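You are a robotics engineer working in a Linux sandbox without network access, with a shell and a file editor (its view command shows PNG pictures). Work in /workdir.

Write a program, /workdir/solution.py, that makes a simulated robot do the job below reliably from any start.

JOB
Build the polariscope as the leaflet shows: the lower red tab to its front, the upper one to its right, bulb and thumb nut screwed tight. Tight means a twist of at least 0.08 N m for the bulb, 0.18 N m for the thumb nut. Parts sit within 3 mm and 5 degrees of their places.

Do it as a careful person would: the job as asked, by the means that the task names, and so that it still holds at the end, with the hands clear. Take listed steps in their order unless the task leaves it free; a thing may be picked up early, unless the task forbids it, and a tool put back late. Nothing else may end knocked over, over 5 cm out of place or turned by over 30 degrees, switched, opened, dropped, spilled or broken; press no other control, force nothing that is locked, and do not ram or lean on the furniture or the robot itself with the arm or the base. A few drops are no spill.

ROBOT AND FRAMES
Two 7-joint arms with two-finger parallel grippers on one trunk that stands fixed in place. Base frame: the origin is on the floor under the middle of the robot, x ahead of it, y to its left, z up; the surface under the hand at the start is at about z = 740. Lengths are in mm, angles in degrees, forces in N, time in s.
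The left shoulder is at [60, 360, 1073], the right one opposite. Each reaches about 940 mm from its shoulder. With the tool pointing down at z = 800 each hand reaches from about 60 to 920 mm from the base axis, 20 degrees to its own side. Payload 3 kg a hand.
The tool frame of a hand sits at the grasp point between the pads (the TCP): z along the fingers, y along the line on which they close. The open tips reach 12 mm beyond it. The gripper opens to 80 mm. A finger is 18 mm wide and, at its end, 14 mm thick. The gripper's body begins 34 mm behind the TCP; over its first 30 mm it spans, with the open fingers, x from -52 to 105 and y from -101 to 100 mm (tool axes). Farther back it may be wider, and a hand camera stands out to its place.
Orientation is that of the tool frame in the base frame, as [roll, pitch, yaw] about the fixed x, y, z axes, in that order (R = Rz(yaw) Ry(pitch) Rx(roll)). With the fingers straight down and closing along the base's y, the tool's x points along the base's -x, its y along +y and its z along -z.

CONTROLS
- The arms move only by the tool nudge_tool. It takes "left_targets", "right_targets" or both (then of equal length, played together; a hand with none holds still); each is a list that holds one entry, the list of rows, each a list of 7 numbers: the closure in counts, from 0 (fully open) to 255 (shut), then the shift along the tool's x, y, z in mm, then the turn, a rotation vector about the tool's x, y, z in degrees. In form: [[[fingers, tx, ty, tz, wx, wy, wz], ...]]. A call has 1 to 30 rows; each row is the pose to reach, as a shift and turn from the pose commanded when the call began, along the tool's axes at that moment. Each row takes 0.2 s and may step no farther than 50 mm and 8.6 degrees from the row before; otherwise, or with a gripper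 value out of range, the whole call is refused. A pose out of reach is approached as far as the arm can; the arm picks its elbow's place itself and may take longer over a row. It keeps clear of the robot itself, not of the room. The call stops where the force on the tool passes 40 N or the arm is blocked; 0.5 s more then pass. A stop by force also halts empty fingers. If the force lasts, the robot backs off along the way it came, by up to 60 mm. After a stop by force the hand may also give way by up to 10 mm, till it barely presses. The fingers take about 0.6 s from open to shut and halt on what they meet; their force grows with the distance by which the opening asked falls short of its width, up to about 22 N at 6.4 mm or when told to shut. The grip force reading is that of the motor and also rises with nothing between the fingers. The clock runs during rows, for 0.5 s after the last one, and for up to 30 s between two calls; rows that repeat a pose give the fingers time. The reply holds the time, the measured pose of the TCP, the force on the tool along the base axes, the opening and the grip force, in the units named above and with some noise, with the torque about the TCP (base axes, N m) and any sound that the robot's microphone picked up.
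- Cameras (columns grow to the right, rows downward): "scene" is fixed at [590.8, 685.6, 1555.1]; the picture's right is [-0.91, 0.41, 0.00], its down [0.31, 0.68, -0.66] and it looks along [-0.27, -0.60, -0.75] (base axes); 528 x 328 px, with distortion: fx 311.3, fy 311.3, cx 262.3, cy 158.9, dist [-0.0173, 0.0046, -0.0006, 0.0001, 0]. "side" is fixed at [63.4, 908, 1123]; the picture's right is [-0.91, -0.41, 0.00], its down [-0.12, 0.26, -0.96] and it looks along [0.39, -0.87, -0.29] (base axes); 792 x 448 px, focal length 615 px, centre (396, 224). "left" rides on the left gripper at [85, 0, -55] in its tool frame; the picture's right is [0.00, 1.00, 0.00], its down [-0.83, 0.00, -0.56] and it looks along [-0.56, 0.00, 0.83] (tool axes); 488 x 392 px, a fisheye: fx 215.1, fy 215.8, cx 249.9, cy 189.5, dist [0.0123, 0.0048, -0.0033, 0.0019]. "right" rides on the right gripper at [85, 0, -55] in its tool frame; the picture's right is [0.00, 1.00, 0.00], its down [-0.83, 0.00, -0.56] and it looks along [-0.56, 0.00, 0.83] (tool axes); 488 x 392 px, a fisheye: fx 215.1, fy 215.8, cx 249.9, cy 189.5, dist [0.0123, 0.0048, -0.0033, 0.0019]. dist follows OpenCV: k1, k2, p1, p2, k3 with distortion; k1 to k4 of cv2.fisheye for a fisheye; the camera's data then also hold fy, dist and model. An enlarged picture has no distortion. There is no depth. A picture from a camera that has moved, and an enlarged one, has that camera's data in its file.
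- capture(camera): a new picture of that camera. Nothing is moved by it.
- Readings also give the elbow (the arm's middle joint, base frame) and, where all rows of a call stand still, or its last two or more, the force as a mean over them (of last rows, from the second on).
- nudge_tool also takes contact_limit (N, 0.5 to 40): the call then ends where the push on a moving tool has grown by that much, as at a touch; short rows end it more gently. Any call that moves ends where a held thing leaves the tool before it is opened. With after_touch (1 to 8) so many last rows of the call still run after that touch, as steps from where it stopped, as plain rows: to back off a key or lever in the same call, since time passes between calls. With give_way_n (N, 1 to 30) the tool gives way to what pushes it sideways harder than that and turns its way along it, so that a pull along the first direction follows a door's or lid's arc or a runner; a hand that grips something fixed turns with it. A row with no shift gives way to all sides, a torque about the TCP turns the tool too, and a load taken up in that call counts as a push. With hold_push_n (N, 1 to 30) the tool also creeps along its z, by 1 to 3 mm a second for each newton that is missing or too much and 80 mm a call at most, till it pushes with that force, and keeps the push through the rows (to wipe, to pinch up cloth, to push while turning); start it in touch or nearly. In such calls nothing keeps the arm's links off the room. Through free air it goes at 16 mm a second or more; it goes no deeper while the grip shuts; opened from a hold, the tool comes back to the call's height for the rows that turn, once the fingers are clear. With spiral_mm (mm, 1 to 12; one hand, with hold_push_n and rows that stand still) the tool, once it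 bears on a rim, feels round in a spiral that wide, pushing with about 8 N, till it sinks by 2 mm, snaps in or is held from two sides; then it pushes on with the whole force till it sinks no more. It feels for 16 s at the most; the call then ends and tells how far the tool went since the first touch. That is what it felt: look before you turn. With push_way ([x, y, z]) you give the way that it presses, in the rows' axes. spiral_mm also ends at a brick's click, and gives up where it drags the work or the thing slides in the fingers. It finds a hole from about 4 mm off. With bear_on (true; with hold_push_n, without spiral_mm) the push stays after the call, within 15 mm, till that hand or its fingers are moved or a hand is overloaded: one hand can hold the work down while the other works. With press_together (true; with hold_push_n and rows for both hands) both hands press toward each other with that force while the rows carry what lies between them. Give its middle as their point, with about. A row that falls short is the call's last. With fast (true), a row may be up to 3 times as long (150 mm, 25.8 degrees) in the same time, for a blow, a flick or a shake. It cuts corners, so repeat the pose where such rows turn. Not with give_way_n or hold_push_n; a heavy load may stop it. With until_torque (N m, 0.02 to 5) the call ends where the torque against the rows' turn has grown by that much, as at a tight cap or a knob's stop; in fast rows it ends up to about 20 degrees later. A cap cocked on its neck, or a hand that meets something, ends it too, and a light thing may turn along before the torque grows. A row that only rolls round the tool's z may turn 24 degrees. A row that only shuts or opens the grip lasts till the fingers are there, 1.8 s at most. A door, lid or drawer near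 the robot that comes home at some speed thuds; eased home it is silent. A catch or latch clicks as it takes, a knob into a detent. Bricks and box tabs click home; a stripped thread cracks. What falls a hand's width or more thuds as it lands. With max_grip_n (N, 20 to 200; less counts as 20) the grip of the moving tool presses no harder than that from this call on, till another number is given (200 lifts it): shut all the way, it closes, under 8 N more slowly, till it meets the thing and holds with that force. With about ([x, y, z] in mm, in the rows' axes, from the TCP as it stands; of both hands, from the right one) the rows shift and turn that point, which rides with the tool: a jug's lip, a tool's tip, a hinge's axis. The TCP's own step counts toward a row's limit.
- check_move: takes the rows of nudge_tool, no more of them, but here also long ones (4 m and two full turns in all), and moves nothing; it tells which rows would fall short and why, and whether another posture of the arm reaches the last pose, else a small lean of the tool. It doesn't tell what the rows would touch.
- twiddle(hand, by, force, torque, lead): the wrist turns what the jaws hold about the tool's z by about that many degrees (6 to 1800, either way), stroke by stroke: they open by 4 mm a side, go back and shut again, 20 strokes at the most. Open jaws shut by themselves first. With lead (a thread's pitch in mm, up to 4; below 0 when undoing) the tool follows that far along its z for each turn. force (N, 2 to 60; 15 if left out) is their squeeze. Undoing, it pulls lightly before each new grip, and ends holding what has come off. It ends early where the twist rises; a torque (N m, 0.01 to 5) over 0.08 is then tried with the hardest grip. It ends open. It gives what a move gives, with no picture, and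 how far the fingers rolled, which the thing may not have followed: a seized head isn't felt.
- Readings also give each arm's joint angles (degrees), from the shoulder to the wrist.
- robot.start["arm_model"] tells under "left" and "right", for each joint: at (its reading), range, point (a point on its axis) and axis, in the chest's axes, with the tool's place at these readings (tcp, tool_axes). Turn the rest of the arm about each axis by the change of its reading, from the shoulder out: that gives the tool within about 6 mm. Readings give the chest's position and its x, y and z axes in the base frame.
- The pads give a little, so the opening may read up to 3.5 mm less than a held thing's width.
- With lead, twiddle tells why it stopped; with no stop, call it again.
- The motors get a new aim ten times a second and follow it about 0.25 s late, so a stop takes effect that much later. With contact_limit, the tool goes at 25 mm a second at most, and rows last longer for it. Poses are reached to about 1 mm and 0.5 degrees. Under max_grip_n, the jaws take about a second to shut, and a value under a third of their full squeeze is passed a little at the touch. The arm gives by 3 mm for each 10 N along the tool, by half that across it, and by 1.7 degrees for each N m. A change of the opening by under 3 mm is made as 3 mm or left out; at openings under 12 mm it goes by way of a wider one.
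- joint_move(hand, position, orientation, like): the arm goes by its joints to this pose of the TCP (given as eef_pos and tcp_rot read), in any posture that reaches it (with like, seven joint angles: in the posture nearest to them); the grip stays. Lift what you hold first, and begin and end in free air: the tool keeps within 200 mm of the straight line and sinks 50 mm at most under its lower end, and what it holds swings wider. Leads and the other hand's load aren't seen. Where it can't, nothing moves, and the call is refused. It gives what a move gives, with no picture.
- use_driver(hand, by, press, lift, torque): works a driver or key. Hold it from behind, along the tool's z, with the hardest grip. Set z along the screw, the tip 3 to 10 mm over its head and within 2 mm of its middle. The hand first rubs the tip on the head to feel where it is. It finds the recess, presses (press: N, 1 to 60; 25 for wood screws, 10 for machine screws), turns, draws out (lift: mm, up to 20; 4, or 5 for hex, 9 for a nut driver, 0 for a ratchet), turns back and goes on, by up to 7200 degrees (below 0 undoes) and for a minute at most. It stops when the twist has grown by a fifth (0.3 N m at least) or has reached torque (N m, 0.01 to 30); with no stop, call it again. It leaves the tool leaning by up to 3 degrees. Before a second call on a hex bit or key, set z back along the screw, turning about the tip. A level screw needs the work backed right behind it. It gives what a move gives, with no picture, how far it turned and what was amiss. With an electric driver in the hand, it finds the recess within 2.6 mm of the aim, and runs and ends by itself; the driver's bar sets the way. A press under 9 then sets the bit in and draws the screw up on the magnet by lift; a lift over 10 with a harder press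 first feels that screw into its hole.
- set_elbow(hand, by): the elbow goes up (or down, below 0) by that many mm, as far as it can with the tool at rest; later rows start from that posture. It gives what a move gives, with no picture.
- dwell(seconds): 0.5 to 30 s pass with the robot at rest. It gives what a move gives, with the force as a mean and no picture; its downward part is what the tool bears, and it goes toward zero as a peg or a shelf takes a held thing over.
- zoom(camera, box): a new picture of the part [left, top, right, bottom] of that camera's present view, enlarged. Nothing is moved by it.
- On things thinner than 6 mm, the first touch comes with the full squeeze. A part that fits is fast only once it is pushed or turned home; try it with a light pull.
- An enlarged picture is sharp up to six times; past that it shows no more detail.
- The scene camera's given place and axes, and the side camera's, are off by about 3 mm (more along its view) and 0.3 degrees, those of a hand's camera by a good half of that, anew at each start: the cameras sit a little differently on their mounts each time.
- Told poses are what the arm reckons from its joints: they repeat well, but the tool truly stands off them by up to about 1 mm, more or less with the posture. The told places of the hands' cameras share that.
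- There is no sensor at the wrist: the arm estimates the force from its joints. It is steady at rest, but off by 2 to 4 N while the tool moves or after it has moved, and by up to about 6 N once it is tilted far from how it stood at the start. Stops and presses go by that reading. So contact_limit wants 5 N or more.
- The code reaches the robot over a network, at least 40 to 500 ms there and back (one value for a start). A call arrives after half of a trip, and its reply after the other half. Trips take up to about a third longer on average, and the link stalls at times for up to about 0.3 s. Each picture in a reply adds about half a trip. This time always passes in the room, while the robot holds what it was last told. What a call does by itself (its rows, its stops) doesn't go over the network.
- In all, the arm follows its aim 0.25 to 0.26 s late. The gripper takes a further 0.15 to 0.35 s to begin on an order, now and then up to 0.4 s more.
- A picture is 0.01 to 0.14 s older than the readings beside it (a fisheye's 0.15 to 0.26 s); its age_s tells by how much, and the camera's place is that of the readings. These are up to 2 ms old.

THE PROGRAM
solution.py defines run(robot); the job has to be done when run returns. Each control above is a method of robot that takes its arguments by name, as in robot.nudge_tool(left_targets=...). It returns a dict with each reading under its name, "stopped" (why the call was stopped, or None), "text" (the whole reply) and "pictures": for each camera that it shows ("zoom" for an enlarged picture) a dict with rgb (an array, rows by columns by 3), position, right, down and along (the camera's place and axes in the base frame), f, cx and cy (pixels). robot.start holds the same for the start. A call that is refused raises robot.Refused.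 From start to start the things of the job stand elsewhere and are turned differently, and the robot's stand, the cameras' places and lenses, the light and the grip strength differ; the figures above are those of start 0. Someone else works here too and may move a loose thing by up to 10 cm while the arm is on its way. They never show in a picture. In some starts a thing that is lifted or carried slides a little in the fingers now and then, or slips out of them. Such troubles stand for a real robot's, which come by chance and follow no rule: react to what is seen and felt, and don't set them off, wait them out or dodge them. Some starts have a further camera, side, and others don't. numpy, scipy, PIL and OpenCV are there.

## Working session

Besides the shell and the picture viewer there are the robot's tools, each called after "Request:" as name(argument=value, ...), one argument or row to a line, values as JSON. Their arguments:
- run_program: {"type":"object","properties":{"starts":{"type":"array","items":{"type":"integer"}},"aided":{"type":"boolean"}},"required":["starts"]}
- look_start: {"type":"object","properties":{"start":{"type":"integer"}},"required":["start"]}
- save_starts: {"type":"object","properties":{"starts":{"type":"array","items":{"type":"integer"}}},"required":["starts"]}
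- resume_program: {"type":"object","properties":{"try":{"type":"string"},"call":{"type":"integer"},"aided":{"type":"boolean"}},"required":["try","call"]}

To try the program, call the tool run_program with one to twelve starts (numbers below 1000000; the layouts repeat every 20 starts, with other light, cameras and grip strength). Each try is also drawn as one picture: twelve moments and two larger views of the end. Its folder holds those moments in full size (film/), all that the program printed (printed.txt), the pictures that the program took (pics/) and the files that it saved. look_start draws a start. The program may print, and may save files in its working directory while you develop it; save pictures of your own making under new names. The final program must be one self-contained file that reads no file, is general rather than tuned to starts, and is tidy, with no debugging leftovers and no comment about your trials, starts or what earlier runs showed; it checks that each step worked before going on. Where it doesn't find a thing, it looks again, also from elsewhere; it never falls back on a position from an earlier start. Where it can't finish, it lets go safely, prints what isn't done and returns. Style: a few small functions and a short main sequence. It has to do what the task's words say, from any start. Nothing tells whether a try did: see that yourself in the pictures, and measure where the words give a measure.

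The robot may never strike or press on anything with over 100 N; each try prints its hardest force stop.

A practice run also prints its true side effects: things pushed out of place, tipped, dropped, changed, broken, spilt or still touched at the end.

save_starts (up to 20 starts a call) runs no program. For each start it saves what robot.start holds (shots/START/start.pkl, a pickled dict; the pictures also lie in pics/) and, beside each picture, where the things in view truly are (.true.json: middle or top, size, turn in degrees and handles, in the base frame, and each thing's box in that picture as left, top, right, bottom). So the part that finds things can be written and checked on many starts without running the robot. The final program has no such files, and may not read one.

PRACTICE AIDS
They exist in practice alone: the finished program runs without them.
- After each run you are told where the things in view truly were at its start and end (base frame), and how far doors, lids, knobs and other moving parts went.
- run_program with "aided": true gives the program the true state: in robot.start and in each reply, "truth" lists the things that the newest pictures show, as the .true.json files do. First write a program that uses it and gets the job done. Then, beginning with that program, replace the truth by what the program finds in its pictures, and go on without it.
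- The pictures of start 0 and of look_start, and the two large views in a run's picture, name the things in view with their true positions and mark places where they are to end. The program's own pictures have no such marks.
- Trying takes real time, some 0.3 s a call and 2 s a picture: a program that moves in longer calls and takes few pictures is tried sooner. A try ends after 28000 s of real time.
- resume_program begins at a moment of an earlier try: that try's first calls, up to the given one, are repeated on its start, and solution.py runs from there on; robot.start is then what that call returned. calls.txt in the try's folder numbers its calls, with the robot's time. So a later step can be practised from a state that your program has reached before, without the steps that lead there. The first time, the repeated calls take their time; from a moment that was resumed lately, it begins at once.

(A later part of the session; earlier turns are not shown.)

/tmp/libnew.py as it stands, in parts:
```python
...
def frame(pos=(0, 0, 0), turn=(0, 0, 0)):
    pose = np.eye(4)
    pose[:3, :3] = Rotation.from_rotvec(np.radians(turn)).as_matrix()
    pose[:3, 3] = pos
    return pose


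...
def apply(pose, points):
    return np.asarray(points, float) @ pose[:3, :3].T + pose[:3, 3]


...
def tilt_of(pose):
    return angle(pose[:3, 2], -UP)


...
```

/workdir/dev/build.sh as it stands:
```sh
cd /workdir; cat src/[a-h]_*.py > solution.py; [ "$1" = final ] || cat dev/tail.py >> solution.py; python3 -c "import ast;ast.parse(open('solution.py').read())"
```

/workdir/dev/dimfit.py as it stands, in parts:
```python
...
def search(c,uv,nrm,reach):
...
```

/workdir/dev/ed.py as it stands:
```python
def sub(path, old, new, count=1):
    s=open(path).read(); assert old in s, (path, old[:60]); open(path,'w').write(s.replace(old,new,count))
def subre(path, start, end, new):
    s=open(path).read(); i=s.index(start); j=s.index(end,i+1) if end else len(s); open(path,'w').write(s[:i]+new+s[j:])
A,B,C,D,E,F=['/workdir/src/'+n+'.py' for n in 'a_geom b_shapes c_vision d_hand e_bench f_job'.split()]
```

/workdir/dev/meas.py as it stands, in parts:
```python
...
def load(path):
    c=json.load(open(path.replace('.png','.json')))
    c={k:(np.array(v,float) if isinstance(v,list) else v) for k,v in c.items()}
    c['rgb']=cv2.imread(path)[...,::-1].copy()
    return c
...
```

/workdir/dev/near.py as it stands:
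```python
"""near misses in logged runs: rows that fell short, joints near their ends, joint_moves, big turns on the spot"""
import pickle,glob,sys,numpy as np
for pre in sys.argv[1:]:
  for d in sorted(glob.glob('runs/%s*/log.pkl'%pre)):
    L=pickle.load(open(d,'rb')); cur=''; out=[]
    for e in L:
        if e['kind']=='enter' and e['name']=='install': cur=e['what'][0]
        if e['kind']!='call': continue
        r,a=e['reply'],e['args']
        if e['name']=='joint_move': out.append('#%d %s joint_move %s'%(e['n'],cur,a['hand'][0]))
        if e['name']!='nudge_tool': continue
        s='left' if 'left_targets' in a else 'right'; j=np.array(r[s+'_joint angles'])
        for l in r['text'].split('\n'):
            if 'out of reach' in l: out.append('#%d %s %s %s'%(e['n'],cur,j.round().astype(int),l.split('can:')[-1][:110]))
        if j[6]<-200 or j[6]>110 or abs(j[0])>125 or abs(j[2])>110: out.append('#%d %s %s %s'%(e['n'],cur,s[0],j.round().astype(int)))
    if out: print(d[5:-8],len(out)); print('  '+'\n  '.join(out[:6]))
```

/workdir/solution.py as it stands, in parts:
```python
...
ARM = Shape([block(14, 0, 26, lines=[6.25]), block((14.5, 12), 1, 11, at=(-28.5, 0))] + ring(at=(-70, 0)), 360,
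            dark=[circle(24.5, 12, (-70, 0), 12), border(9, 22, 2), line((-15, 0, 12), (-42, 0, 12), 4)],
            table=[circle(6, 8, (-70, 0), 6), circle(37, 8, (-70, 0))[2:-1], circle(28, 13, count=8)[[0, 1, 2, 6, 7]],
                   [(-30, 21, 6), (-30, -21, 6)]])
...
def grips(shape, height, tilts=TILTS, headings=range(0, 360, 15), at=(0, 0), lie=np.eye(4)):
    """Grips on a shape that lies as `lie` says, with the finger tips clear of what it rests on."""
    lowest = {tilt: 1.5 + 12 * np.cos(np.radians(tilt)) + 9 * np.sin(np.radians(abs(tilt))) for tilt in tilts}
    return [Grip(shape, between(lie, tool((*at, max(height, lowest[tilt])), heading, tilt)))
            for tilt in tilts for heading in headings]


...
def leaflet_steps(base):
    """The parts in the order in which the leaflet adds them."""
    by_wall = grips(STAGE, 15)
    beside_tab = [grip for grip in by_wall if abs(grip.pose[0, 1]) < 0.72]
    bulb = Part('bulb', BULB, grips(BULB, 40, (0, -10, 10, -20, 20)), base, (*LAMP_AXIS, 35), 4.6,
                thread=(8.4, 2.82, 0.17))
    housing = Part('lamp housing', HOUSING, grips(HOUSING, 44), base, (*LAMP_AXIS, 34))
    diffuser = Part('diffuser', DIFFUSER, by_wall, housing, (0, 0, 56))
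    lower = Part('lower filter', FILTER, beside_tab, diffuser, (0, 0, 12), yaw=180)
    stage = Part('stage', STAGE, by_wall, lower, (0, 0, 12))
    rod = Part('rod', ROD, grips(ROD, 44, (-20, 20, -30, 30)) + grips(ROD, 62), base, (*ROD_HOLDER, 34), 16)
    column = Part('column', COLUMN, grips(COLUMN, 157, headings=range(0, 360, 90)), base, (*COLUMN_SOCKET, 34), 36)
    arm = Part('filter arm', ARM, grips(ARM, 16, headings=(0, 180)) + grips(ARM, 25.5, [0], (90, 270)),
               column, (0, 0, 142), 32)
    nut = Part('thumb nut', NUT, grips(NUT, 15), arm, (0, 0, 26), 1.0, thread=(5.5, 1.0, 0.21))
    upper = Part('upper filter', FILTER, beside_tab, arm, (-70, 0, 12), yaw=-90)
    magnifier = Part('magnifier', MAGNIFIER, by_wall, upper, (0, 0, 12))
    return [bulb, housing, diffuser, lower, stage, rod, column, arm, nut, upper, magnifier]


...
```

View /workdir/runs/076_start215/film.png

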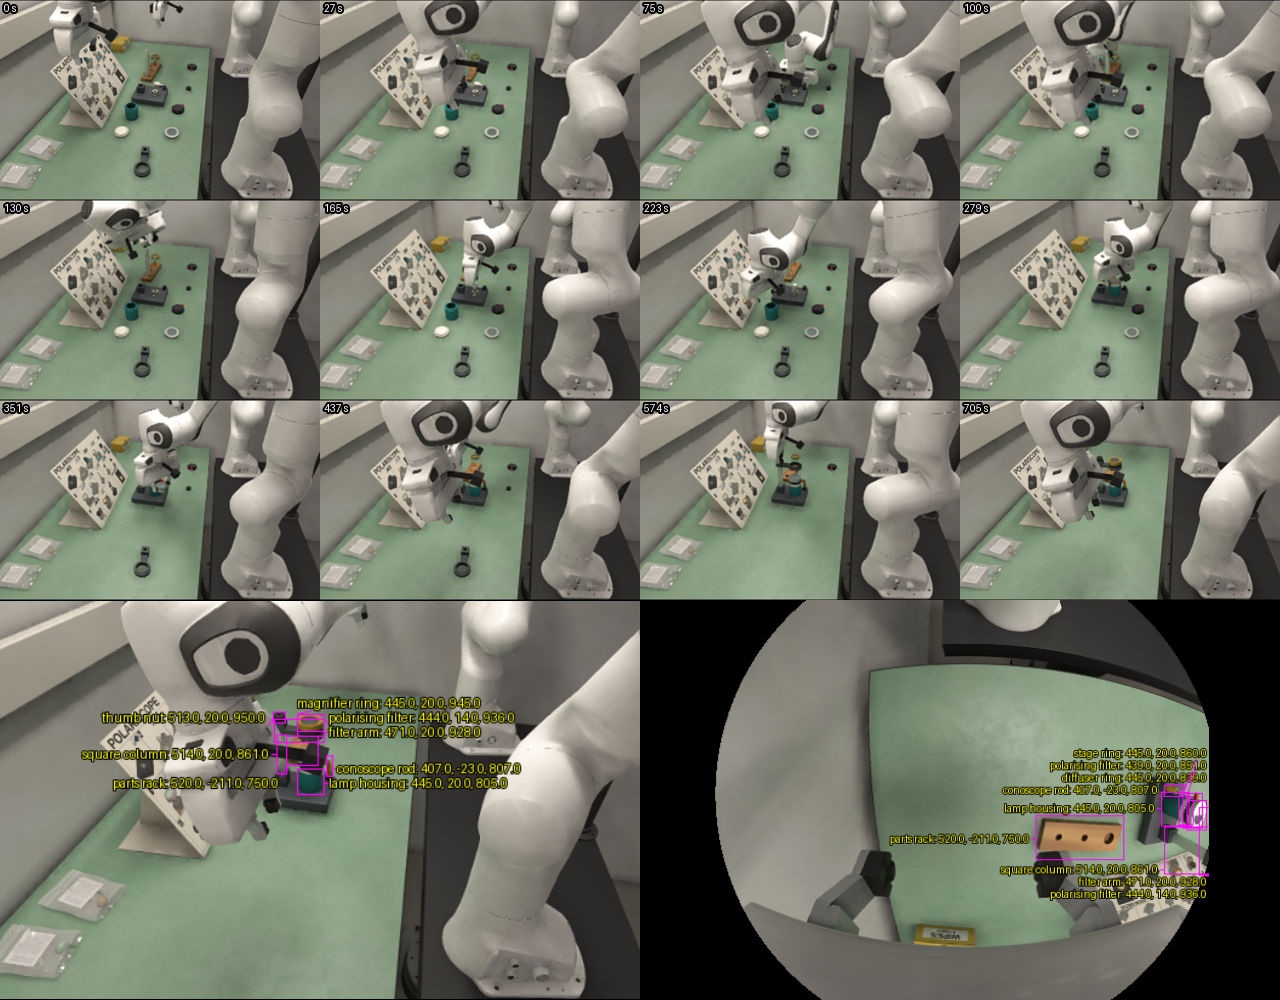

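Request:
run_program(
  starts=[192,193,194,196,197,198,199,200,201,203,205,235],
)

```text
start 192: the program ran to its end; ended at 889 s after 322 calls; force stops 0; side effects: none; picture: runs/077_start192/film.png
truly, at the start (base frame, mm): lamp housing middle [639.0, 162.0, 771.0], turned -110.0 degrees; diffuser ring middle [665.0, 273.0, 749.0], turned -95.0 degrees; polarising filter middle [530.0, 158.0, 749.0], turned -133.0 degrees; stage ring middle [390.0, 215.0, 746.0], turned 171.0 degrees; conoscope rod middle [579.0, -214.0, 779.0], turned -94.0 degrees; square column middle [588.0, -90.0, 833.0], turned -94.0 degrees; filter arm middle [536.0, 322.0, 753.0], turned 135.0 degrees; polarising filter middle [757.0, -196.0, 749.0], turned 169.0 degrees; magnifier ring middle [489.0, -387.0, 746.0], turned -180.0 degrees; bulb middle [583.0, -154.0, 772.0], turned -94.0 degrees; thumb nut middle [520.0, -291.0, 748.0], turned 112.0 degrees; parts rack middle [583.0, -154.0, 750.0], turned -94.0 degrees; polariscope base middle [570.0, 20.0, 775.0], turned -90.0 degrees; leaflet middle [849.0, 85.0, 873.0], turned -84.0 degrees; sample bag middle [892.0, 415.0, 750.0], turned -96.0 degrees
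truly, at the end (base frame, mm): lamp housing middle [544.0, 21.0, 805.0], turned -126.0 degrees; diffuser ring middle [544.0, 21.0, 839.0], turned -111.0 degrees; polarising filter middle [538.0, 20.0, 851.0], turned -90.0 degrees; stage ring middle [545.0, 21.0, 860.0], turned 171.0 degrees; conoscope rod middle [507.0, -22.0, 807.0], turned -60.0 degrees; square column middle [613.0, 20.0, 861.0], turned -90.0 degrees; filter arm middle [570.0, 21.0, 928.0], turned -91.0 degrees; polarising filter middle [543.0, 14.0, 936.0], turned 0.0 degrees; magnifier ring middle [543.0, 21.0, 945.0], turned -135.0 degrees; bulb middle [544.0, 21.0, 801.0], turned -58.0 degrees; thumb nut middle [612.0, 20.0, 950.0], turned -68.0 degrees
diffuser: the fingers shut to 0.0 mm on the diffuser

start 193: the program ran to its end; ended at 690 s after 290 calls; force stops 0; side effects: none; picture: runs/077_start193/film.png
truly, at the start (base frame, mm): lamp housing middle [466.0, 97.0, 771.0], turned -32.0 degrees; diffuser ring middle [375.0, 206.0, 749.0], turned -10.0 degrees; polarising filter middle [425.0, -59.0, 749.0], turned -88.0 degrees; stage ring middle [590.0, 100.0, 746.0], turned -125.0 degrees; conoscope rod middle [653.0, -295.0, 779.0], turned -80.0 degrees; square column middle [631.0, -172.0, 833.0], turned -80.0 degrees; filter arm middle [628.0, 274.0, 753.0], turned 127.0 degrees; polarising filter middle [381.0, -399.0, 749.0], turned 154.0 degrees; magnifier ring middle [492.0, -256.0, 746.0], turned -128.0 degrees; bulb middle [642.0, -236.0, 772.0], turned -80.0 degrees; thumb nut middle [628.0, -421.0, 748.0], turned -38.0 degrees; parts rack middle [642.0, -236.0, 750.0], turned -80.0 degrees; polariscope base middle [570.0, -30.0, 775.0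], turned -90.0 degrees
truly, at the end (base frame, mm): lamp housing middle [545.0, -31.0, 805.0], turned -47.0 degrees; diffuser ring middle [544.0, -30.0, 839.0], turned -26.0 degrees; polarising filter middle [538.0, -30.0, 851.0], turned -90.0 degrees; stage ring middle [545.0, -30.0, 861.0], turned -95.0 degrees; conoscope rod middle [507.0, -74.0, 807.0], turned 16.0 degrees; square column middle [614.0, -30.0, 861.0], turned -90.0 degrees; filter arm middle [571.0, -31.0, 928.0], turned -90.0 degrees; polarising filter middle [544.0, -37.0, 936.0], turned 0.0 degrees; magnifier ring middle [544.0, -30.0, 945.0], turned -113.0 degrees; bulb middle [545.0, -30.0, 801.0], turned -146.0 degrees; thumb nut middle [613.0, -31.0, 950.0], turned 159.0 degrees; parts rack middle [642.0, -236.0, 750.0], turned -80.0 degrees

start 194: the program ran to its end; ended at 917 s after 384 calls; force stops 0; side effects: none; picture: runs/077_start194/film.png
truly, at the start (base frame, mm): lamp housing middle [590.0, 262.0, 771.0], turned -131.0 degrees; diffuser ring middle [492.0, 271.0, 749.0], turned 50.0 degrees; polarising filter middle [391.0, -18.0, 749.0], turned 176.0 degrees; stage ring middle [619.0, 162.0, 746.0], turned -160.0 degrees; conoscope rod middle [632.0, -352.0, 779.0], turned -92.0 degrees; square column middle [637.0, -227.0, 833.0], turned -92.0 degrees; filter arm middle [601.0, 45.0, 753.0], turned -95.0 degrees; polarising filter middle [673.0, -462.0, 749.0], turned -13.0 degrees; magnifier ring middle [486.0, -226.0, 746.0], turned -151.0 degrees; bulb middle [648.0, -183.0, 753.0], turned 89.0 degrees; thumb nut middle [557.0, -423.0, 748.0], turned -121.0 degrees; parts rack middle [634.0, -292.0, 750.0], turned -92.0 degrees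; polariscope base middle [570.0, -80.0, 775.0], turned -90.0 degrees
truly, at the end (base frame, mm): lamp housing middle [544.0, -81.0, 805.0], turned -160.0 degrees; diffuser ring middle [545.0, -80.0, 839.0], turned 19.0 degrees; polarising filter middle [538.0, -80.0, 851.0], turned -90.0 degrees; stage ring middle [545.0, -80.0, 860.0], turned 171.0 degrees; conoscope rod middle [508.0, -123.0, 807.0], turned -75.0 degrees; square column middle [614.0, -80.0, 861.0], turned -90.0 degrees; filter arm middle [571.0, -80.0, 928.0], turned -90.0 degrees; polarising filter middle [543.0, -86.0, 936.0], turned 0.0 degrees; magnifier ring middle [543.0, -79.0, 945.0], turned -151.0 degrees; bulb middle [545.0, -80.0, 801.0], turned -50.0 degrees; thumb nut middle [613.0, -80.0, 950.0], turned 72.0 degrees; parts rack middle [635.0, -291.0, 750.0], turned -92.0 degrees
lower filter: the lower filter is not where it was

start 196: the program ran to its end; ended at 888 s after 354 calls; force stops 0; side effects: none; picture: runs/077_start196/film.png
truly, at the start (base frame, mm): lamp housing middle [570.0, 351.0, 771.0], turned -31.0 degrees; diffuser ring middle [656.0, 206.0, 749.0], turned -36.0 degrees; polarising filter middle [375.0, 69.0, 749.0], turned -88.0 degrees; stage ring middle [462.0, 143.0, 746.0], turned -84.0 degrees; conoscope rod middle [534.0, -319.0, 779.0], turned -71.0 degrees; square column middle [493.0, -201.0, 833.0], turned -71.0 degrees; filter arm middle [408.0, 328.0, 753.0], turned 70.0 degrees; polarising filter middle [347.0, -177.0, 749.0], turned 23.0 degrees; magnifier ring middle [385.0, -74.0, 746.0], turned 162.0 degrees; bulb middle [553.0, -377.0, 753.0], turned -24.0 degrees; thumb nut middle [405.0, -354.0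, 748.0], turned -132.0 degrees; parts rack middle [514.0, -263.0, 750.0], turned -71.0 degrees; polariscope base middle [520.0, -30.0, 775.0], turned -90.0 degrees; leaflet middle [775.0, -135.0, 873.0], turned -79.0 degrees; sample bag middle [842.0, 365.0, 750.0], turned -96.0 degrees
truly, at the end (base frame, mm): lamp housing middle [494.0, -30.0, 805.0], turned -76.0 degrees; diffuser ring middle [495.0, -30.0, 839.0], turned -70.0 degrees; polarising filter middle [494.0, -36.0, 936.0], turned -2.0 degrees; stage ring middle [494.0, -30.0, 860.0], turned -103.0 degrees; conoscope rod middle [458.0, -73.0, 807.0], turned 15.0 degrees; square column middle [564.0, -30.0, 861.0], turned -90.0 degrees; filter arm middle [521.0, -30.0, 928.0], turned -90.0 degrees; polarising filter middle [488.0, -30.0, 851.0], turned -90.0 degrees; magnifier ring middle [494.0, -30.0, 945.0], turned 162.0 degrees; bulb middle [495.0, -30.0, 801.0], turned -32.0 degrees; thumb nut middle [563.0, -30.0, 950.0], turned 48.0 degrees; parts rack middle [514.0, -263.0, 750.0], turned -71.0 degrees
stage: it slipped out of the fingers
filter arm: it slipped out of the fingers

start 197: the program ran to its end; ended at 945 s after 374 calls; force stops 0; side effects: none; picture: runs/077_start197/film.png
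truly, at the start (base frame, mm): lamp housing middle [601.0, 116.0, 771.0], turned -150.0 degrees; diffuser ring middle [471.0, 131.0, 749.0], turned 154.0 degrees; polarising filter middle [365.0, 186.0, 749.0], turned -174.0 degrees; stage ring middle [630.0, 237.0, 746.0], turned -88.0 degrees; conoscope rod middle [559.0, -300.0, 779.0], turned -82.0 degrees; square column middle [541.0, -176.0, 833.0], turned -82.0 degrees; filter arm middle [491.0, 274.0, 753.0], turned 122.0 degrees; polarising filter middle [379.0, -189.0, 749.0], turned 17.0 degrees; magnifier ring middle [374.0, -444.0, 746.0], turned -5.0 degrees; bulb middle [550.0, -240.0, 772.0], turned -82.0 degrees; thumb nut middle [470.0, -412.0, 748.0], turned -37.0 degrees; polariscope base middle [520.0, -30.0, 775.0], turned -90.0 degrees; parts rack middle [550.0, -240.0, 750.0], turned -82.0 degrees; leaflet middle [812.0, -4.0, 873.0], turned -95.0 degrees
truly, at the end (base frame, mm): lamp housing middle [494.0, -30.0, 805.0], turned 36.0 degrees; diffuser ring middle [494.0, -30.0, 839.0], turned 139.0 degrees; polarising filter middle [487.0, -31.0, 852.0], turned -90.0 degrees; stage ring middle [494.0, -30.0, 861.0], turned -118.0 degrees; conoscope rod middle [458.0, -73.0, 807.0], turned -75.0 degrees; square column middle [564.0, -30.0, 861.0], turned -90.0 degrees; filter arm middle [521.0, -30.0, 928.0], turned -90.0 degrees; polarising filter middle [494.0, -36.0, 936.0], turned 0.0 degrees; magnifier ring middle [494.0, -30.0, 945.0], turned 42.0 degrees; bulb middle [495.0, -30.0, 801.0], turned -12.0 degrees; thumb nut middle [563.0, -30.0, 950.0], turned 166.0 degrees; parts rack middle [550.0, -240.0, 750.0], turned -82.0 degrees
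lamp housing: it slipped out of the fingers
lamp housing: the lamp housing is not where it was
upper filter: it slipped out of the fingers

start 198: the program ran to its end; ended at 1143 s after 423 calls; force stops 1, the hardest at 40 N; side effects: none; picture: runs/077_start198/film.png
truly, at the start (base frame, mm): lamp housing middle [558.0, 142.0, 771.0], turned -166.0 degrees; diffuser ring middle [359.0, -52.0, 749.0], turned 68.0 degrees; polarising filter middle [367.0, 103.0, 749.0], turned -92.0 degrees; stage ring middle [458.0, 285.0, 746.0], turned 150.0 degrees; conoscope rod middle [550.0, -260.0, 779.0], turned -90.0 degrees; square column middle [550.0, -135.0, 833.0], turned -90.0 degrees; filter arm middle [435.0, 427.0, 753.0], turned -7.0 degrees; polarising filter middle [673.0, -334.0, 749.0], turned -77.0 degrees; magnifier ring middle [442.0, -135.0, 746.0], turned -89.0 degrees; bulb middle [651.0, 1.0, 753.0], turned -96.0 degrees; thumb nut middle [381.0, -173.0, 748.0], turned -83.0 degrees; parts rack middle [550.0, -200.0, 750.0], turned -90.0 degrees; polariscope base middle [520.0, 20.0, 775.0], turned -90.0 degrees; leaflet middle [804.0, 2.0, 873.0], turned -94.0 degrees
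truly, at the end (base frame, mm): lamp housing middle [495.0, 20.0, 805.0], turned -145.0 degrees; diffuser ring middle [495.0, 21.0, 839.0], turned 67.0 degrees; polarising filter middle [489.0, 21.0, 851.0], turned -91.0 degrees; stage ring middle [495.0, 21.0, 860.0], turned 115.0 degrees; conoscope rod middle [458.0, -23.0, 807.0], turned -76.0 degrees; square column middle [564.0, 20.0, 861.0], turned -90.0 degrees; filter arm middle [521.0, 20.0, 928.0], turned -90.0 degrees; polarising filter middle [493.0, 14.0, 936.0], turned -2.0 degrees; magnifier ring middle [493.0, 21.0, 945.0], turned -73.0 degrees; bulb middle [495.0, 20.0, 801.0], turned 57.0 degrees; thumb nut middle [563.0, 20.0, 950.0], turned 83.0 degrees; parts rack middle [550.0, -200.0, 750.0], turned -90.0 degrees
bulb: the bulb has come down in an unknown way
diffuser: it slipped out of the fingers
stage: it slipped out of the fingers
filter arm: it slipped out of the fingers
upper filter: it slipped out of the fingers

start 199: the program ran to its end; ended at 826 s after 351 calls; force stops 0; side effects: none; picture: runs/077_start199/film.png
truly, at the start (base frame, mm): lamp housing middle [626.0, 204.0, 771.0], turned 173.0 degrees; diffuser ring middle [615.0, 322.0, 749.0], turned 6.0 degrees; polarising filter middle [470.0, -71.0, 749.0], turned 89.0 degrees; stage ring middle [436.0, 206.0, 746.0], turned -69.0 degrees; conoscope rod middle [586.0, -227.0, 779.0], turned -91.0 degrees; square column middle [589.0, -102.0, 833.0], turned -91.0 degrees; filter arm middle [655.0, 470.0, 753.0], turned 11.0 degrees; polarising filter middle [396.0, 82.0, 749.0], turned 179.0 degrees; magnifier ring middle [423.0, -218.0, 746.0], turned -89.0 degrees; bulb middle [661.0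, -105.0, 753.0], turned -23.0 degrees; thumb nut middle [519.0, -201.0, 748.0], turned -132.0 degrees; parts rack middle [588.0, -167.0, 750.0], turned -91.0 degrees; polariscope base middle [570.0, 70.0, 775.0], turned -90.0 degrees; leaflet middle [811.0, 58.0, 873.0], turned -90.0 degrees
truly, at the end (base frame, mm): lamp housing middle [544.0, 70.0, 805.0], turned 159.0 degrees; diffuser ring middle [544.0, 69.0, 839.0], turned -23.0 degrees; polarising filter middle [544.0, 63.0, 936.0], turned 0.0 degrees; stage ring middle [545.0, 69.0, 860.0], turned -84.0 degrees; conoscope rod middle [508.0, 26.0, 807.0], turned -75.0 degrees; square column middle [614.0, 70.0, 861.0], turned -90.0 degrees; filter arm middle [571.0, 70.0, 928.0], turned -90.0 degrees; polarising filter middle [538.0, 69.0, 851.0], turned -89.0 degrees; magnifier ring middle [545.0, 69.0, 946.0], turned -59.0 degrees; bulb middle [545.0, 70.0, 801.0], turned -35.0 degrees; thumb nut middle [613.0, 70.0, 950.0], turned 77.0 degrees; parts rack middle [588.0, -167.0, 750.0], turned -91.0 degrees
lower filter: it slipped out of the fingers

start 200: the program ran to its end; ended at 865 s after 323 calls; force stops 0; side effects: none; picture: runs/077_start200/film.png
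truly, at the start (base frame, mm): lamp housing middle [310.0, 74.0, 771.0], turned 14.0 degrees; diffuser ring middle [471.0, 254.0, 749.0], turned 77.0 degrees; polarising filter middle [549.0, 109.0, 749.0], turned 47.0 degrees; stage ring middle [358.0, 214.0, 746.0], turned -137.0 degrees; conoscope rod middle [516.0, -331.0, 779.0], turned -80.0 degrees; square column middle [495.0, -208.0, 833.0], turned -80.0 degrees; filter arm middle [459.0, 405.0, 753.0], turned -2.0 degrees; polarising filter middle [283.0, -36.0, 749.0], turned -179.0 degrees; magnifier ring middle [328.0, -325.0, 746.0], turned 165.0 degrees; bulb middle [399.0, -134.0, 753.0], turned 98.0 degrees; thumb nut middle [272.0, -220.0, 748.0], turned 24.0 degrees; parts rack middle [506.0, -272.0, 750.0], turned -80.0 degrees; leaflet middle [735.0, 9.0, 873.0], turned -89.0 degrees; polariscope base middle [470.0, -30.0, 775.0], turned -90.0 degrees; sample bag middle [792.0, 365.0, 750.0], turned -96.0 degrees
truly, at the end (base frame, mm): lamp housing middle [444.0, -31.0, 805.0], turned -1.0 degrees; diffuser ring middle [444.0, -30.0, 839.0], turned 47.0 degrees; polarising filter middle [443.0, -36.0, 936.0], turned -2.0 degrees; stage ring middle [444.0, -30.0, 860.0], turned -152.0 degrees; conoscope rod middle [407.0, -74.0, 807.0], turned 16.0 degrees; square column middle [514.0, -30.0, 861.0], turned -90.0 degrees; filter arm middle [471.0, -30.0, 928.0], turned -90.0 degrees; polarising filter middle [437.0, -31.0, 851.0], turned -90.0 degrees; magnifier ring middle [443.0, -29.0, 946.0], turned -149.0 degrees; bulb middle [445.0, -31.0, 801.0], turned 5.0 degrees; thumb nut middle [513.0, -30.0, 950.0], turned -138.0 degrees; parts rack middle [506.0, -272.0, 750.0], turned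 -80.0 degrees
bulb: the bulb has come down in an unknown way

start 201: the program ran to its end; ended at 842 s after 362 calls; force stops 0; side effects: none; picture: runs/077_start201/film.png
truly, at the start (base frame, mm): lamp housing middle [507.0, 83.0, 771.0], turned -178.0 degrees; diffuser ring middle [633.0, 203.0, 749.0], turned 134.0 degrees; polarising filter middle [391.0, 125.0, 749.0], turned -14.0 degrees; stage ring middle [289.0, 95.0, 746.0], turned -126.0 degrees; conoscope rod middle [524.0, -345.0, 779.0], turned -98.0 degrees; square column middle [541.0, -221.0, 833.0], turned -98.0 degrees; filter arm middle [408.0, 295.0, 753.0], turned -109.0 degrees; polarising filter middle [326.0, -212.0, 749.0], turned -4.0 degrees; magnifier ring middle [293.0, -23.0, 746.0], turned -103.0 degrees; bulb middle [440.0, -168.0, 753.0], turned 116.0 degrees; thumb nut middle [414.0, -250.0, 748.0], turned -125.0 degrees; leaflet middle [710.0, -149.0, 873.0], turned -94.0 degrees; parts rack middle [532.0, -285.0, 750.0], turned -98.0 degrees; sample bag middle [792.0, 365.0, 750.0], turned -96.0 degrees; polariscope base middle [470.0, -30.0, 775.0], turned -90.0 degrees
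truly, at the end (base frame, mm): lamp housing middle [444.0, -31.0, 805.0], turned -103.0 degrees; diffuser ring middle [444.0, -31.0, 839.0], turned 104.0 degrees; polarising filter middle [438.0, -31.0, 851.0], turned -91.0 degrees; stage ring middle [444.0, -31.0, 860.0], turned -141.0 degrees; conoscope rod middle [407.0, -73.0, 807.0], turned -75.0 degrees; square column middle [514.0, -30.0, 861.0], turned -90.0 degrees; filter arm middle [471.0, -31.0, 928.0], turned -90.0 degrees; polarising filter middle [444.0, -37.0, 936.0], turned 0.0 degrees; magnifier ring middle [444.0, -31.0, 945.0], turned -102.0 degrees; bulb middle [445.0, -30.0, 801.0], turned -32.0 degrees; thumb nut middle [513.0, -30.0, 950.0], turned 0.0 degrees; parts rack middle [532.0, -285.0, 750.0], turned -98.0 degrees
thumb nut: it slipped out of the fingers

start 203: the program ran to its end; ended at 737 s after 292 calls; force stops 0; side effects: none; picture: runs/077_start203/film.png
truly, at the start (base frame, mm): lamp housing middle [712.0, 78.0, 771.0], turned -90.0 degrees; diffuser ring middle [686.0, 215.0, 749.0], turned -24.0 degrees; polarising filter middle [644.0, -11.0, 749.0], turned 173.0 degrees; stage ring middle [443.0, 200.0, 746.0], turned 118.0 degrees; conoscope rod middle [596.0, -425.0, 779.0], turned -74.0 degrees; square column middle [560.0, -305.0, 833.0], turned -74.0 degrees; filter arm middle [342.0, 196.0, 753.0], turned -160.0 degrees; polarising filter middle [539.0, 30.0, 749.0], turned -58.0 degrees; magnifier ring middle [397.0, -419.0, 746.0], turned 168.0 degrees; bulb middle [579.0, -368.0, 772.0], turned -74.0 degrees; thumb nut middle [458.0, -492.0, 748.0], turned -70.0 degrees; polariscope base middle [520.0, -130.0, 775.0],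 turned -90.0 degrees; parts rack middle [579.0, -368.0, 750.0], turned -74.0 degrees; leaflet middle [799.0, -220.0, 873.0], turned -89.0 degrees
truly, at the end (base frame, mm): lamp housing middle [495.0, -130.0, 805.0], turned -105.0 degrees; diffuser ring middle [495.0, -130.0, 839.0], turned -54.0 degrees; polarising filter middle [494.0, -136.0, 936.0], turned 0.0 degrees; stage ring middle [495.0, -131.0, 861.0], turned 88.0 degrees; conoscope rod middle [457.0, -173.0, 807.0], turned 15.0 degrees; square column middle [564.0, -130.0, 861.0], turned -90.0 degrees; filter arm middle [521.0, -130.0, 928.0], turned -90.0 degrees; polarising filter middle [489.0, -130.0, 852.0], turned -90.0 degrees; magnifier ring middle [494.0, -130.0, 945.0], turned -148.0 degrees; bulb middle [495.0, -130.0, 801.0], turned -40.0 degrees; thumb nut middle [563.0, -130.0, 950.0], turned 154.0 degrees; parts rack middle [578.0, -368.0, 750.0], turned -74.0 degrees; polariscope base middle [520.0, -130.0, 775.0], turned -90.0 degrees

start 205: the program ran to its end; ended at 787 s after 338 calls; force stops 0; side effects: none; picture: runs/077_start205/film.png
truly, at the start (base frame, mm): lamp housing middle [713.0, 253.0, 771.0], turned 137.0 degrees; diffuser ring middle [485.0, 263.0, 749.0], turned 115.0 degrees; polarising filter middle [540.0, 146.0, 749.0], turned 166.0 degrees; stage ring middle [405.0, 46.0, 746.0], turned -72.0 degrees; conoscope rod middle [615.0, -324.0, 779.0], turned -82.0 degrees; square column middle [597.0, -201.0, 833.0], turned -82.0 degrees; filter arm middle [625.0, 428.0, 753.0], turned 119.0 degrees; polarising filter middle [367.0, -137.0, 749.0], turned -114.0 degrees; magnifier ring middle [425.0, -389.0, 746.0], turned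 -61.0 degrees; bulb middle [637.0, -126.0, 753.0], turned 25.0 degrees; thumb nut middle [422.0, -294.0, 748.0], turned 14.0 degrees; parts rack middle [606.0, -265.0, 750.0], turned -82.0 degrees; polariscope base middle [570.0, -30.0, 775.0], turned -90.0 degrees; leaflet middle [844.0, -113.0, 873.0], turned -91.0 degrees
truly, at the end (base frame, mm): lamp housing middle [544.0, -30.0, 805.0], turned 152.0 degrees; diffuser ring middle [543.0, -31.0, 839.0], turned 85.0 degrees; polarising filter middle [544.0, -36.0, 936.0], turned 2.0 degrees; stage ring middle [544.0, -31.0, 860.0], turned -72.0 degrees; conoscope rod middle [508.0, -74.0, 807.0], turned 15.0 degrees; square column middle [613.0, -30.0, 861.0], turned -90.0 degrees; filter arm middle [570.0, -30.0, 928.0], turned -90.0 degrees; polarising filter middle [537.0, -30.0, 851.0], turned -89.0 degrees; magnifier ring middle [543.0, -30.0, 945.0], turned -31.0 degrees; bulb middle [544.0, -30.0, 801.0], turned -15.0 degrees; thumb nut middle [612.0, -30.0, 950.0], turned -158.0 degrees; parts rack middle [607.0, -264.0, 750.0], turned -82.0 degrees

start 235: the program ran to its end; ended at 780 s after 323 calls; force stops 1, the hardest at 40 N; side effects: none; picture: runs/077_start235/film.png
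truly, at the start (base frame, mm): lamp housing middle [516.0, 166.0, 771.0], turned -20.0 degrees; diffuser ring middle [525.0, 273.0, 749.0], turned 29.0 degrees; polarising filter middle [322.0, 75.0, 749.0], turned -24.0 degrees; stage ring middle [326.0, 234.0, 746.0], turned 162.0 degrees; conoscope rod middle [514.0, -271.0, 779.0], turned -95.0 degrees; square column middle [525.0, -147.0, 833.0], turned -95.0 degrees; filter arm middle [400.0, 395.0, 753.0], turned -173.0 degrees; polarising filter middle [300.0, -319.0, 749.0], turned 179.0 degrees; magnifier ring middle [546.0, -409.0, 746.0], turned 127.0 degrees; bulb middle [451.0, -88.0, 753.0], turned 105.0 degrees; thumb nut middle [295.0, -93.0, 748.0], turned -136.0 degrees; leaflet middle [721.0, 68.0, 873.0], turned -86.0 degrees; polariscope base middle [470.0, 20.0, 775.0], turned -90.0 degrees; parts rack middle [520.0, -211.0, 750.0], turned -95.0 degrees; sample bag middle [792.0, 415.0, 750.0], turned -96.0 degrees
truly, at the end (base frame, mm): lamp housing middle [445.0, 20.0, 805.0], turned -34.0 degrees; diffuser ring middle [444.0, 20.0, 839.0], turned -1.0 degrees; polarising filter middle [444.0, 14.0, 936.0], turned -1.0 degrees; stage ring middle [444.0, 20.0, 860.0], turned 147.0 degrees; conoscope rod middle [407.0, -23.0, 807.0], turned -75.0 degrees; square column middle [514.0, 20.0, 861.0], turned -90.0 degrees; filter arm middle [470.0, 20.0, 928.0], turned -90.0 degrees; polarising filter middle [438.0, 20.0, 851.0], turned -90.0 degrees; magnifier ring middle [444.0, 20.0, 946.0], turned -173.0 degrees; bulb middle [444.0, 20.0, 801.0], turned 0.0 degrees; thumb nut middle [512.0, 20.0, 950.0], turned 92.0 degrees; parts rack middle [520.0, -211.0, 750.0], turned -95.0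 degrees
magnifier: the magnifier is not where it was
```

```bash
cd /workdir; python3 dev/near.py 077
```

```text
(no output)
```

```bash
cd /workdir; python3 - <<'E'
import pickle,glob,numpy as np
for d in ('runs/077_start198','runs/077_start235'):
    L=pickle.load(open(d+'/log.pkl','rb')); cur=fn=''; C=[]
    for e in L:
        if e['kind']=='enter': fn=e['name']; cur=e['what'][0] if fn=='install' else cur
        if e['kind']=='call': C.append((e,cur,fn))
    k=next(i for i,(e,_,_) in enumerate(C) if 'stops so far' in e['reply'].get('text',''))
    print(d)
    for e,cur,fn in C[k-4:k+6]:
        r,a=e['reply'],e['args']; s='left' if 'left_targets' in a else 'right'
        if e['name']=='nudge_tool': print(' ',e['n'],cur,fn,s[0],len(a[s+'_targets'][0]),{x:v for x,v in a.items() if 'targets' not in x and x!='push_way'},r[s+'_eef_pos'],r[s+'_wrist_force'],r[s+'_opening'],(r['stopped'] or '')[:150])
        else: print(' ',e['n'],e['name'])
E
```

```text
runs/077_start198
  256 filter arm take r 11 {} [399.2, -450.0, 1040.2] [-3.6, 0.9, 0.3] 26.9 
  257 filter arm take l 12 {} [468.7, 465.6, 820.5] [-0.7, 0.6, 2.0] 43.0 
  258 zoom
  259 filter arm take l 7 {} [440.3, 469.2, 800.1] [0.1, 1.4, 1.3] 43.0 
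  260 filter arm take l 13 {'contact_limit': 8.0} [439.2, 469.0, 764.3] [2.0, 0.2, 0.7] 43.0 stopped in row 13 (left hand): the force on the tool passed its limit at 40 N (the readings are from after the stop); the commanded pose is now the me
  261 filter arm close_on l 2 {} [439.1, 468.9, 764.4] [2.2, -0.5, 0.2] 27.7 
  262 filter arm close_on l 5 {} [439.3, 469.3, 789.4] [1.1, -1.0, -0.6] 29.9 
  263 filter arm sight_seat l 13 {} [439.2, 469.4, 789.2] [1.1, -1.0, -0.6] 0.0 stopped in row 1 (left hand): the held thing left the tool; the commanded pose is now the measured one
  264 filter arm sight_seat l 8 {} [438.8, 469.6, 1039.7] [1.8, -0.3, 2.2] 0.0 
  265 filter arm sight_seat l 12 {} [493.4, 239.4, 1040.4] [0.0, 0.6, 2.1] 79.6 
runs/077_start235
  124 lower filter take l 11 {} [400.2, 450.1, 1039.2] [1.1, -0.2, -0.5] 72.0 
  125 lower filter take r 13 {} [320.2, -347.6, 811.5] [2.1, 0.2, 1.7] 73.4 
  126 zoom
  127 lower filter take r 8 {} [299.7, -325.9, 790.7] [2.3, -0.6, 0.0] 73.4 
  128 lower filter take r 13 {'contact_limit': 8.0} [299.6, -325.3, 755.5] [1.4, 0.5, 1.7] 73.4 stopped in row 13 (right hand): the force on the tool passed its limit at 40 N (the readings are from after the stop); the commanded pose is now the m
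  129 lower filter close_on r 2 {} [299.5, -325.4, 755.5] [1.3, 0.4, 1.9] 57.1 
  130 lower filter close_on r 5 {} [299.9, -325.3, 780.0] [1.6, 0.2, -0.7] 57.1 
  131 lower filter sight_seat r 12 {} [386.2, -145.9, 885.3] [1.6, -0.3, -0.3] 57.1 
  132 lower filter sight_seat r 12 {} [486.6, 63.8, 889.8] [0.1, -0.9, 1.7] 57.1 
  133 set_elbow
```

```bash
cd /workdir; cat src/[a-f]_*.py > /tmp/libnew.py; python3 - <<'E'
import pickle,glob,sys,numpy as np
sys.path.insert(0,'/tmp')
from libnew import *
rows=[]
for d in sorted(glob.glob('runs/05[7]*/log.pkl')+glob.glob('runs/06[16]*/log.pkl')+glob.glob('runs/07[67]*/log.pkl')+glob.glob('runs/050*/log.pkl')):
    L=pickle.load(open(d,'rb')); cur=fn=''; fitz=None
    for e in L:
        if e['kind']=='enter': fn=e['name']; cur=e['what'][0] if fn=='take' else cur
        if e['kind']=='fit': fitz=e['after'][2,3]-740
        if e['kind']=='call' and fn=='take' and 'contact_limit' in e['args']:
            r=e['reply']; s='left' if 'left_targets' in e['args'] else 'right'
            p=frame(r[s+'_eef_pos'],np.degrees(Rotation.from_euler('xyz',r[s+'_tcp_rot'],degrees=True).as_rotvec()))
            tip=apply(p,[(x,y,12) for x in(-9,9) for y in(-r[s+'_opening']/2,r[s+'_opening']/2)])[:,2].min()-740
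            rows.append((d[5:-8],cur,round(tilt_of(p)),round(tip,1),round(fitz,1),(r['stopped'] or '')[:100]))
print(len(rows))
for r in rows:
    if r[5]: print(r)
t=np.array([r[3] for r in rows]); print(np.histogram(t,[-2,0,.5,1,1.5,2,2.5,3,4,8]))
print(np.percentile([r[4] for r in rows if abs(r[4])<3],[1,10,50,90,99]))
print(sorted((r[3],r[2],r[4]) for r in rows if r[1]=='filter arm' and r[3]>8))
E
grep -n "^ARM" -A4 src/b_shapes.py | head -20; grep -n "def fingers" -A8 src/b_shapes.py
```

```text
710
('077_start198', 'filter arm', 0, np.float64(12.2), np.float64(-0.9), 'stopped in row 13 (left hand): the force on the tool passed its limit at 40 N (the readings are from')
('077_start235', 'lower filter', 30, np.float64(0.4), np.float64(-0.9), 'stopped in row 13 (right hand): the force on the tool passed its limit at 40 N (the readings are fro')
(array([  2,   7,  23,  42,  55, 122,  86,  79,  73]), array([-2. ,  0. ,  0.5,  1. ,  1.5,  2. ,  2.5,  3. ,  4. ,  8. ]))
[-1.5 -1.1 -0.7  0.1  0.5]
[(np.float64(11.9), 0, np.float64(-1.4)), (np.float64(12.2), 0, np.float64(-0.9)), (np.float64(12.3), 0, np.float64(-0.8)), (np.float64(12.3), 0, np.float64(22.7)), (np.float64(12.4), 0, np.float64(-0.8)), (np.float64(12.5), 0, np.float64(-0.9)), (np.float64(12.5), 0, np.float64(-0.9)), (np.float64(12.5), 0, np.float64(-0.8)), (np.float64(12.5), 0, np.float64(24.4)), (np.float64(12.7), 0, np.float64(-0.8)), (np.float64(12.7), 0, np.float64(-0.7)), (np.float64(12.9), 0, np.float64(-0.8)), (np.float64(12.9), 0, np.float64(-0.6)), (np.float64(13.1), 0, np.float64(-0.1)), (np.float64(13.2), 0, np.float64(-0.9))]
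172:ARM = Shape([block(14, 0, 26, lines=[6.25]), block((14.5, 12), 1, 11, at=(-28.5, 0))] + ring(at=(-70, 0)), 360,
173-            dark=[circle(24.5, 12, (-70, 0), 12), border(9, 22, 2), line((-15, 0, 12), (-42, 0, 12), 4)],
174-            table=[circle(6, 8, (-70, 0), 6), circle(37, 8, (-70, 0))[2:-1], circle(28, 13, count=8)[[0, 1, 2, 6, 7]],
175-                   [(-30, 21, 6), (-30, -21, 6)]])
176-NUT = Shape([Solid(9, 0, 4, under=[4], shows='foot'), Solid(12.95, 4, 15.5, shows='foot sides'),
223:def fingers(opening):
224-    """Tips and splayed shanks, in the tool frame."""
225-    steps = [(-5, 12, 7), (-13, -5, 11), (-21, -13, 16), (-34, -21, 20)]
226-    return Shape([block((9, 7), z0, z1, at=(0, side * (opening / 2 + middle)))
227-                  for z0, z1, middle in steps for side in (1, -1)], step=3.0)
228-
229-
230-PALM = Shape([block((24, 102), -50, -31), block((27, 102), -70, -50), block((32, 102), -100, -70),
231-              block((13, 20), -80, -39, at=(-41, 0)), block((21, 17), -84, -37, at=(92, 0)),
```

```bash
cd /workdir/dev; python3 - <<'E'
from ed import *
sub(F,'lowest = {tilt: 1.5 + 12','lowest = {tilt: 2.2 + 12')
sub(F,'grips(ARM, 25.5, [0]','grips(ARM, 26.2, [0]')
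E
cd /workdir; sh dev/build.sh final; wc -l solution.py; md5sum solution.py; awk 'length>120{print FILENAME": "FNR}' solution.py; python3 -m pyflakes solution.py 2>&1 | head -5
python3 - <<'E'
import ast,re,collections
s=open('/workdir/solution.py').read(); t=ast.parse(s)
words=collections.Counter(re.findall(r'\w+',s))
names=[n.name for n in ast.walk(t) if isinstance(n,(ast.FunctionDef,ast.ClassDef))]+[n.id for n in ast.walk(t) if isinstance(n,ast.Name) and isinstance(n.ctx,ast.Store)]+[a.asname or a.name for n in ast.walk(t) if isinstance(n,(ast.Import,ast.ImportFrom)) for a in n.names]
print('used once:',sorted({n for n in names if words[n]==1}))
print([l for l in s.split('\n') if re.search(r'open\(|pickle|truth|imwrite|start \d|trial',l)])
E
rm -rf /tmp/src_078; cp -r src /tmp/src_078; cp solution.py /tmp/final_078.py; diff /tmp/final_064.py solution.py | head -190
```

```text
1659 solution.py
88c685017e26ecc656f7e3c7d7493ace  solution.py
python3.13: No module named pyflakes
used once: []
[]
29a30,33
> class Knock(Lost):
>     """An arm has run into something that was not thought to be there."""
> 
> 
548c552,553
<     """How an arm stands, elbow up, with its tool at a pose."""
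---
>     """How an arm stands, elbow up, with its tool at a pose. A nearly straight wrist is taken to bend in the
>     arm's own plane, since a small swing of the elbow makes up for the rest."""
560,564c565,571
<             hinge = unit(np.cross(forearm, axis))
<             if hinge @ across < 0 and angle(forearm, axis) < 50:
<                 hinge = -hinge
<             outward = np.cross(axis, hinge)
<         self.twist = angle(hinge, across)
---
>             normal = np.cross(forearm, axis)
>             if normal @ across < 0 and angle(forearm, axis) < 50:
>                 normal = -normal
>             bent = min(np.linalg.norm(normal) / 0.45, 1) ** 2
>             outward = unit(np.cross(axis, bent * unit(normal) + (1 - bent) * across))
>         hinge = np.cross(outward, axis)
>         self.twist = angle(normal + 0.05 * (1 - bent) * across, across)
577,587d583
< def swing(side, start, end):
<     """Poses from one to the other, turning the way round that the wrist allows."""
<     about_up = Posture(side, end).heading - Posture(side, start).heading
<     rest = turn_of(between(upright(yaw=about_up) @ start, end))
<     count = int(max(np.linalg.norm(end[:3, 3] - start[:3, 3]) / 35, (abs(about_up) + np.linalg.norm(rest)) / 7.5)) + 1
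<     poses = [upright(yaw=t * about_up) @ start @ frame(turn=t * rest) for t in np.linspace(0, 1, count + 1)]
<     for pose, position in zip(poses, np.linspace(start[:3, 3], end[:3, 3], count + 1)):
<         pose[:3, 3] = position
<     return poses
< 
< 
626a623,637
>     def lowest(self):
>         return apply(self.pose, self.cloud())[:, 2].min()
> 
>     def swing(self, end):
>         """Poses from the present one to another, turning the way round that the wrist allows."""
>         start, now = self.pose, Posture(self.side, self.pose)
>         laps = SIGN[self.side] * round((self.reading('joint angles')[6] - now.roll) / 360)
>         about_up = Posture(self.side, end).heading - now.heading - 360 * laps
>         rest = turn_of(between(upright(yaw=about_up) @ start, end))
>         steps = max(np.linalg.norm((end - start)[:3, 3]) / 35, (abs(about_up) + np.linalg.norm(rest)) / 7.5)
>         poses = [upright(yaw=t * about_up) @ start @ frame(turn=t * rest) for t in np.linspace(0, 1, int(steps) + 2)]
>         for pose, position in zip(poses, np.linspace(start[:3, 3], end[:3, 3], len(poses))):
>             pose[:3, 3] = position
>         return poses
> 
642,643c653,656
<             if stopped or np.linalg.norm(self.pose[:3, 3] - batch[-1][:3, 3]) > 8:
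<                 raise Trouble(f'the {self.side} arm did not get there ({stopped or "out of reach"})')
---
>             if stopped:
>                 raise Knock(stopped)
>             if np.linalg.norm(self.pose[:3, 3] - batch[-1][:3, 3]) > 8:
>                 raise Trouble(f'the {self.side} arm does not reach there')
694a708,714
>     def rise(self, height):
>         """Lifts the hand and its load to a height, or as far as the arm can. A wrist near its end rolls back."""
>         start, roll = self.pose, self.reading('joint angles')[6]
>         back = upright(yaw=SIGN[self.side] * (roll - np.clip(roll, -180, 90)))
>         high = raised(start, max(height - self.lowest(), 0)) @ back
>         self.send([between(start, pose) for pose in straight(start, high, 20) + [high]])
> 
696,700c716,717
<         """Brings the joints back to their plain posture, with the hand up in free air and its fingers down."""
<         start = self.pose
<         high = raised(start, max(1020 - apply(start, self.cloud())[:, 2].min(), 0))
<         self.send([between(start, pose) for pose in straight(start, high, 35)])
<         goal = plumb(high)
---
>         """Brings the joints back to their plain posture, fingers down. On the way the hand swings wide."""
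>         goal = plumb(self.pose)
706a724,725
>             if self.reply['stopped']:
>                 raise Knock(self.reply['stopped'])
849a869,876
>     def unwind(self, hand):
>         """Sets an arm's joints right, but only once its hand is well over everything near."""
>         near = [t for t in self.others() if np.linalg.norm((t.pose - hand.pose)[:2, 3]) < 300]
>         top = max([880] + [apply(thing.pose, thing.shape.skin)[:, 2].max() for thing in near])
>         hand.rise(top + 140)
>         if hand.lowest() > top + 60:
>             hand.unwind()
> 
854c881
<             hand.unwind()
---
>             self.unwind(hand)
857c884
<         across = swing(hand.side, hand.pose, goal)
---
>         across = hand.swing(goal)
899c926
<             hand.unwind()
---
>             self.unwind(hand)
997c1024
<     lowest = {tilt: 1.5 + 12 * np.cos(np.radians(tilt)) + 9 * np.sin(np.radians(abs(tilt))) for tilt in tilts}
---
>     lowest = {tilt: 2.2 + 12 * np.cos(np.radians(tilt)) + 9 * np.sin(np.radians(abs(tilt))) for tilt in tilts}
1042c1069
<     arm = Part('filter arm', ARM, grips(ARM, 16, headings=(0, 180)) + grips(ARM, 25.5, [0], (90, 270)),
---
>     arm = Part('filter arm', ARM, grips(ARM, 16, headings=(0, 180)) + grips(ARM, 26.2, [0], (90, 270)),
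1585,1587c1612,1615
<     """Tries a step several times, looking anew for what is lost. Tells whether it is done."""
<     lost = False
<     for _ in range(9):
---
>     """Tries a step several times, looking anew for what is lost, but not past a second knock.
>     Tells whether it is done."""
>     troubles = []
>     while len(troubles) < 9 and sum(isinstance(trouble, Knock) for trouble in troubles) < 2:
1590c1618
<             if lost:
---
>             if troubles and isinstance(troubles[-1], Lost):
1596c1624
<             lost = isinstance(trouble, Lost)
---
>             troubles.append(trouble)
```

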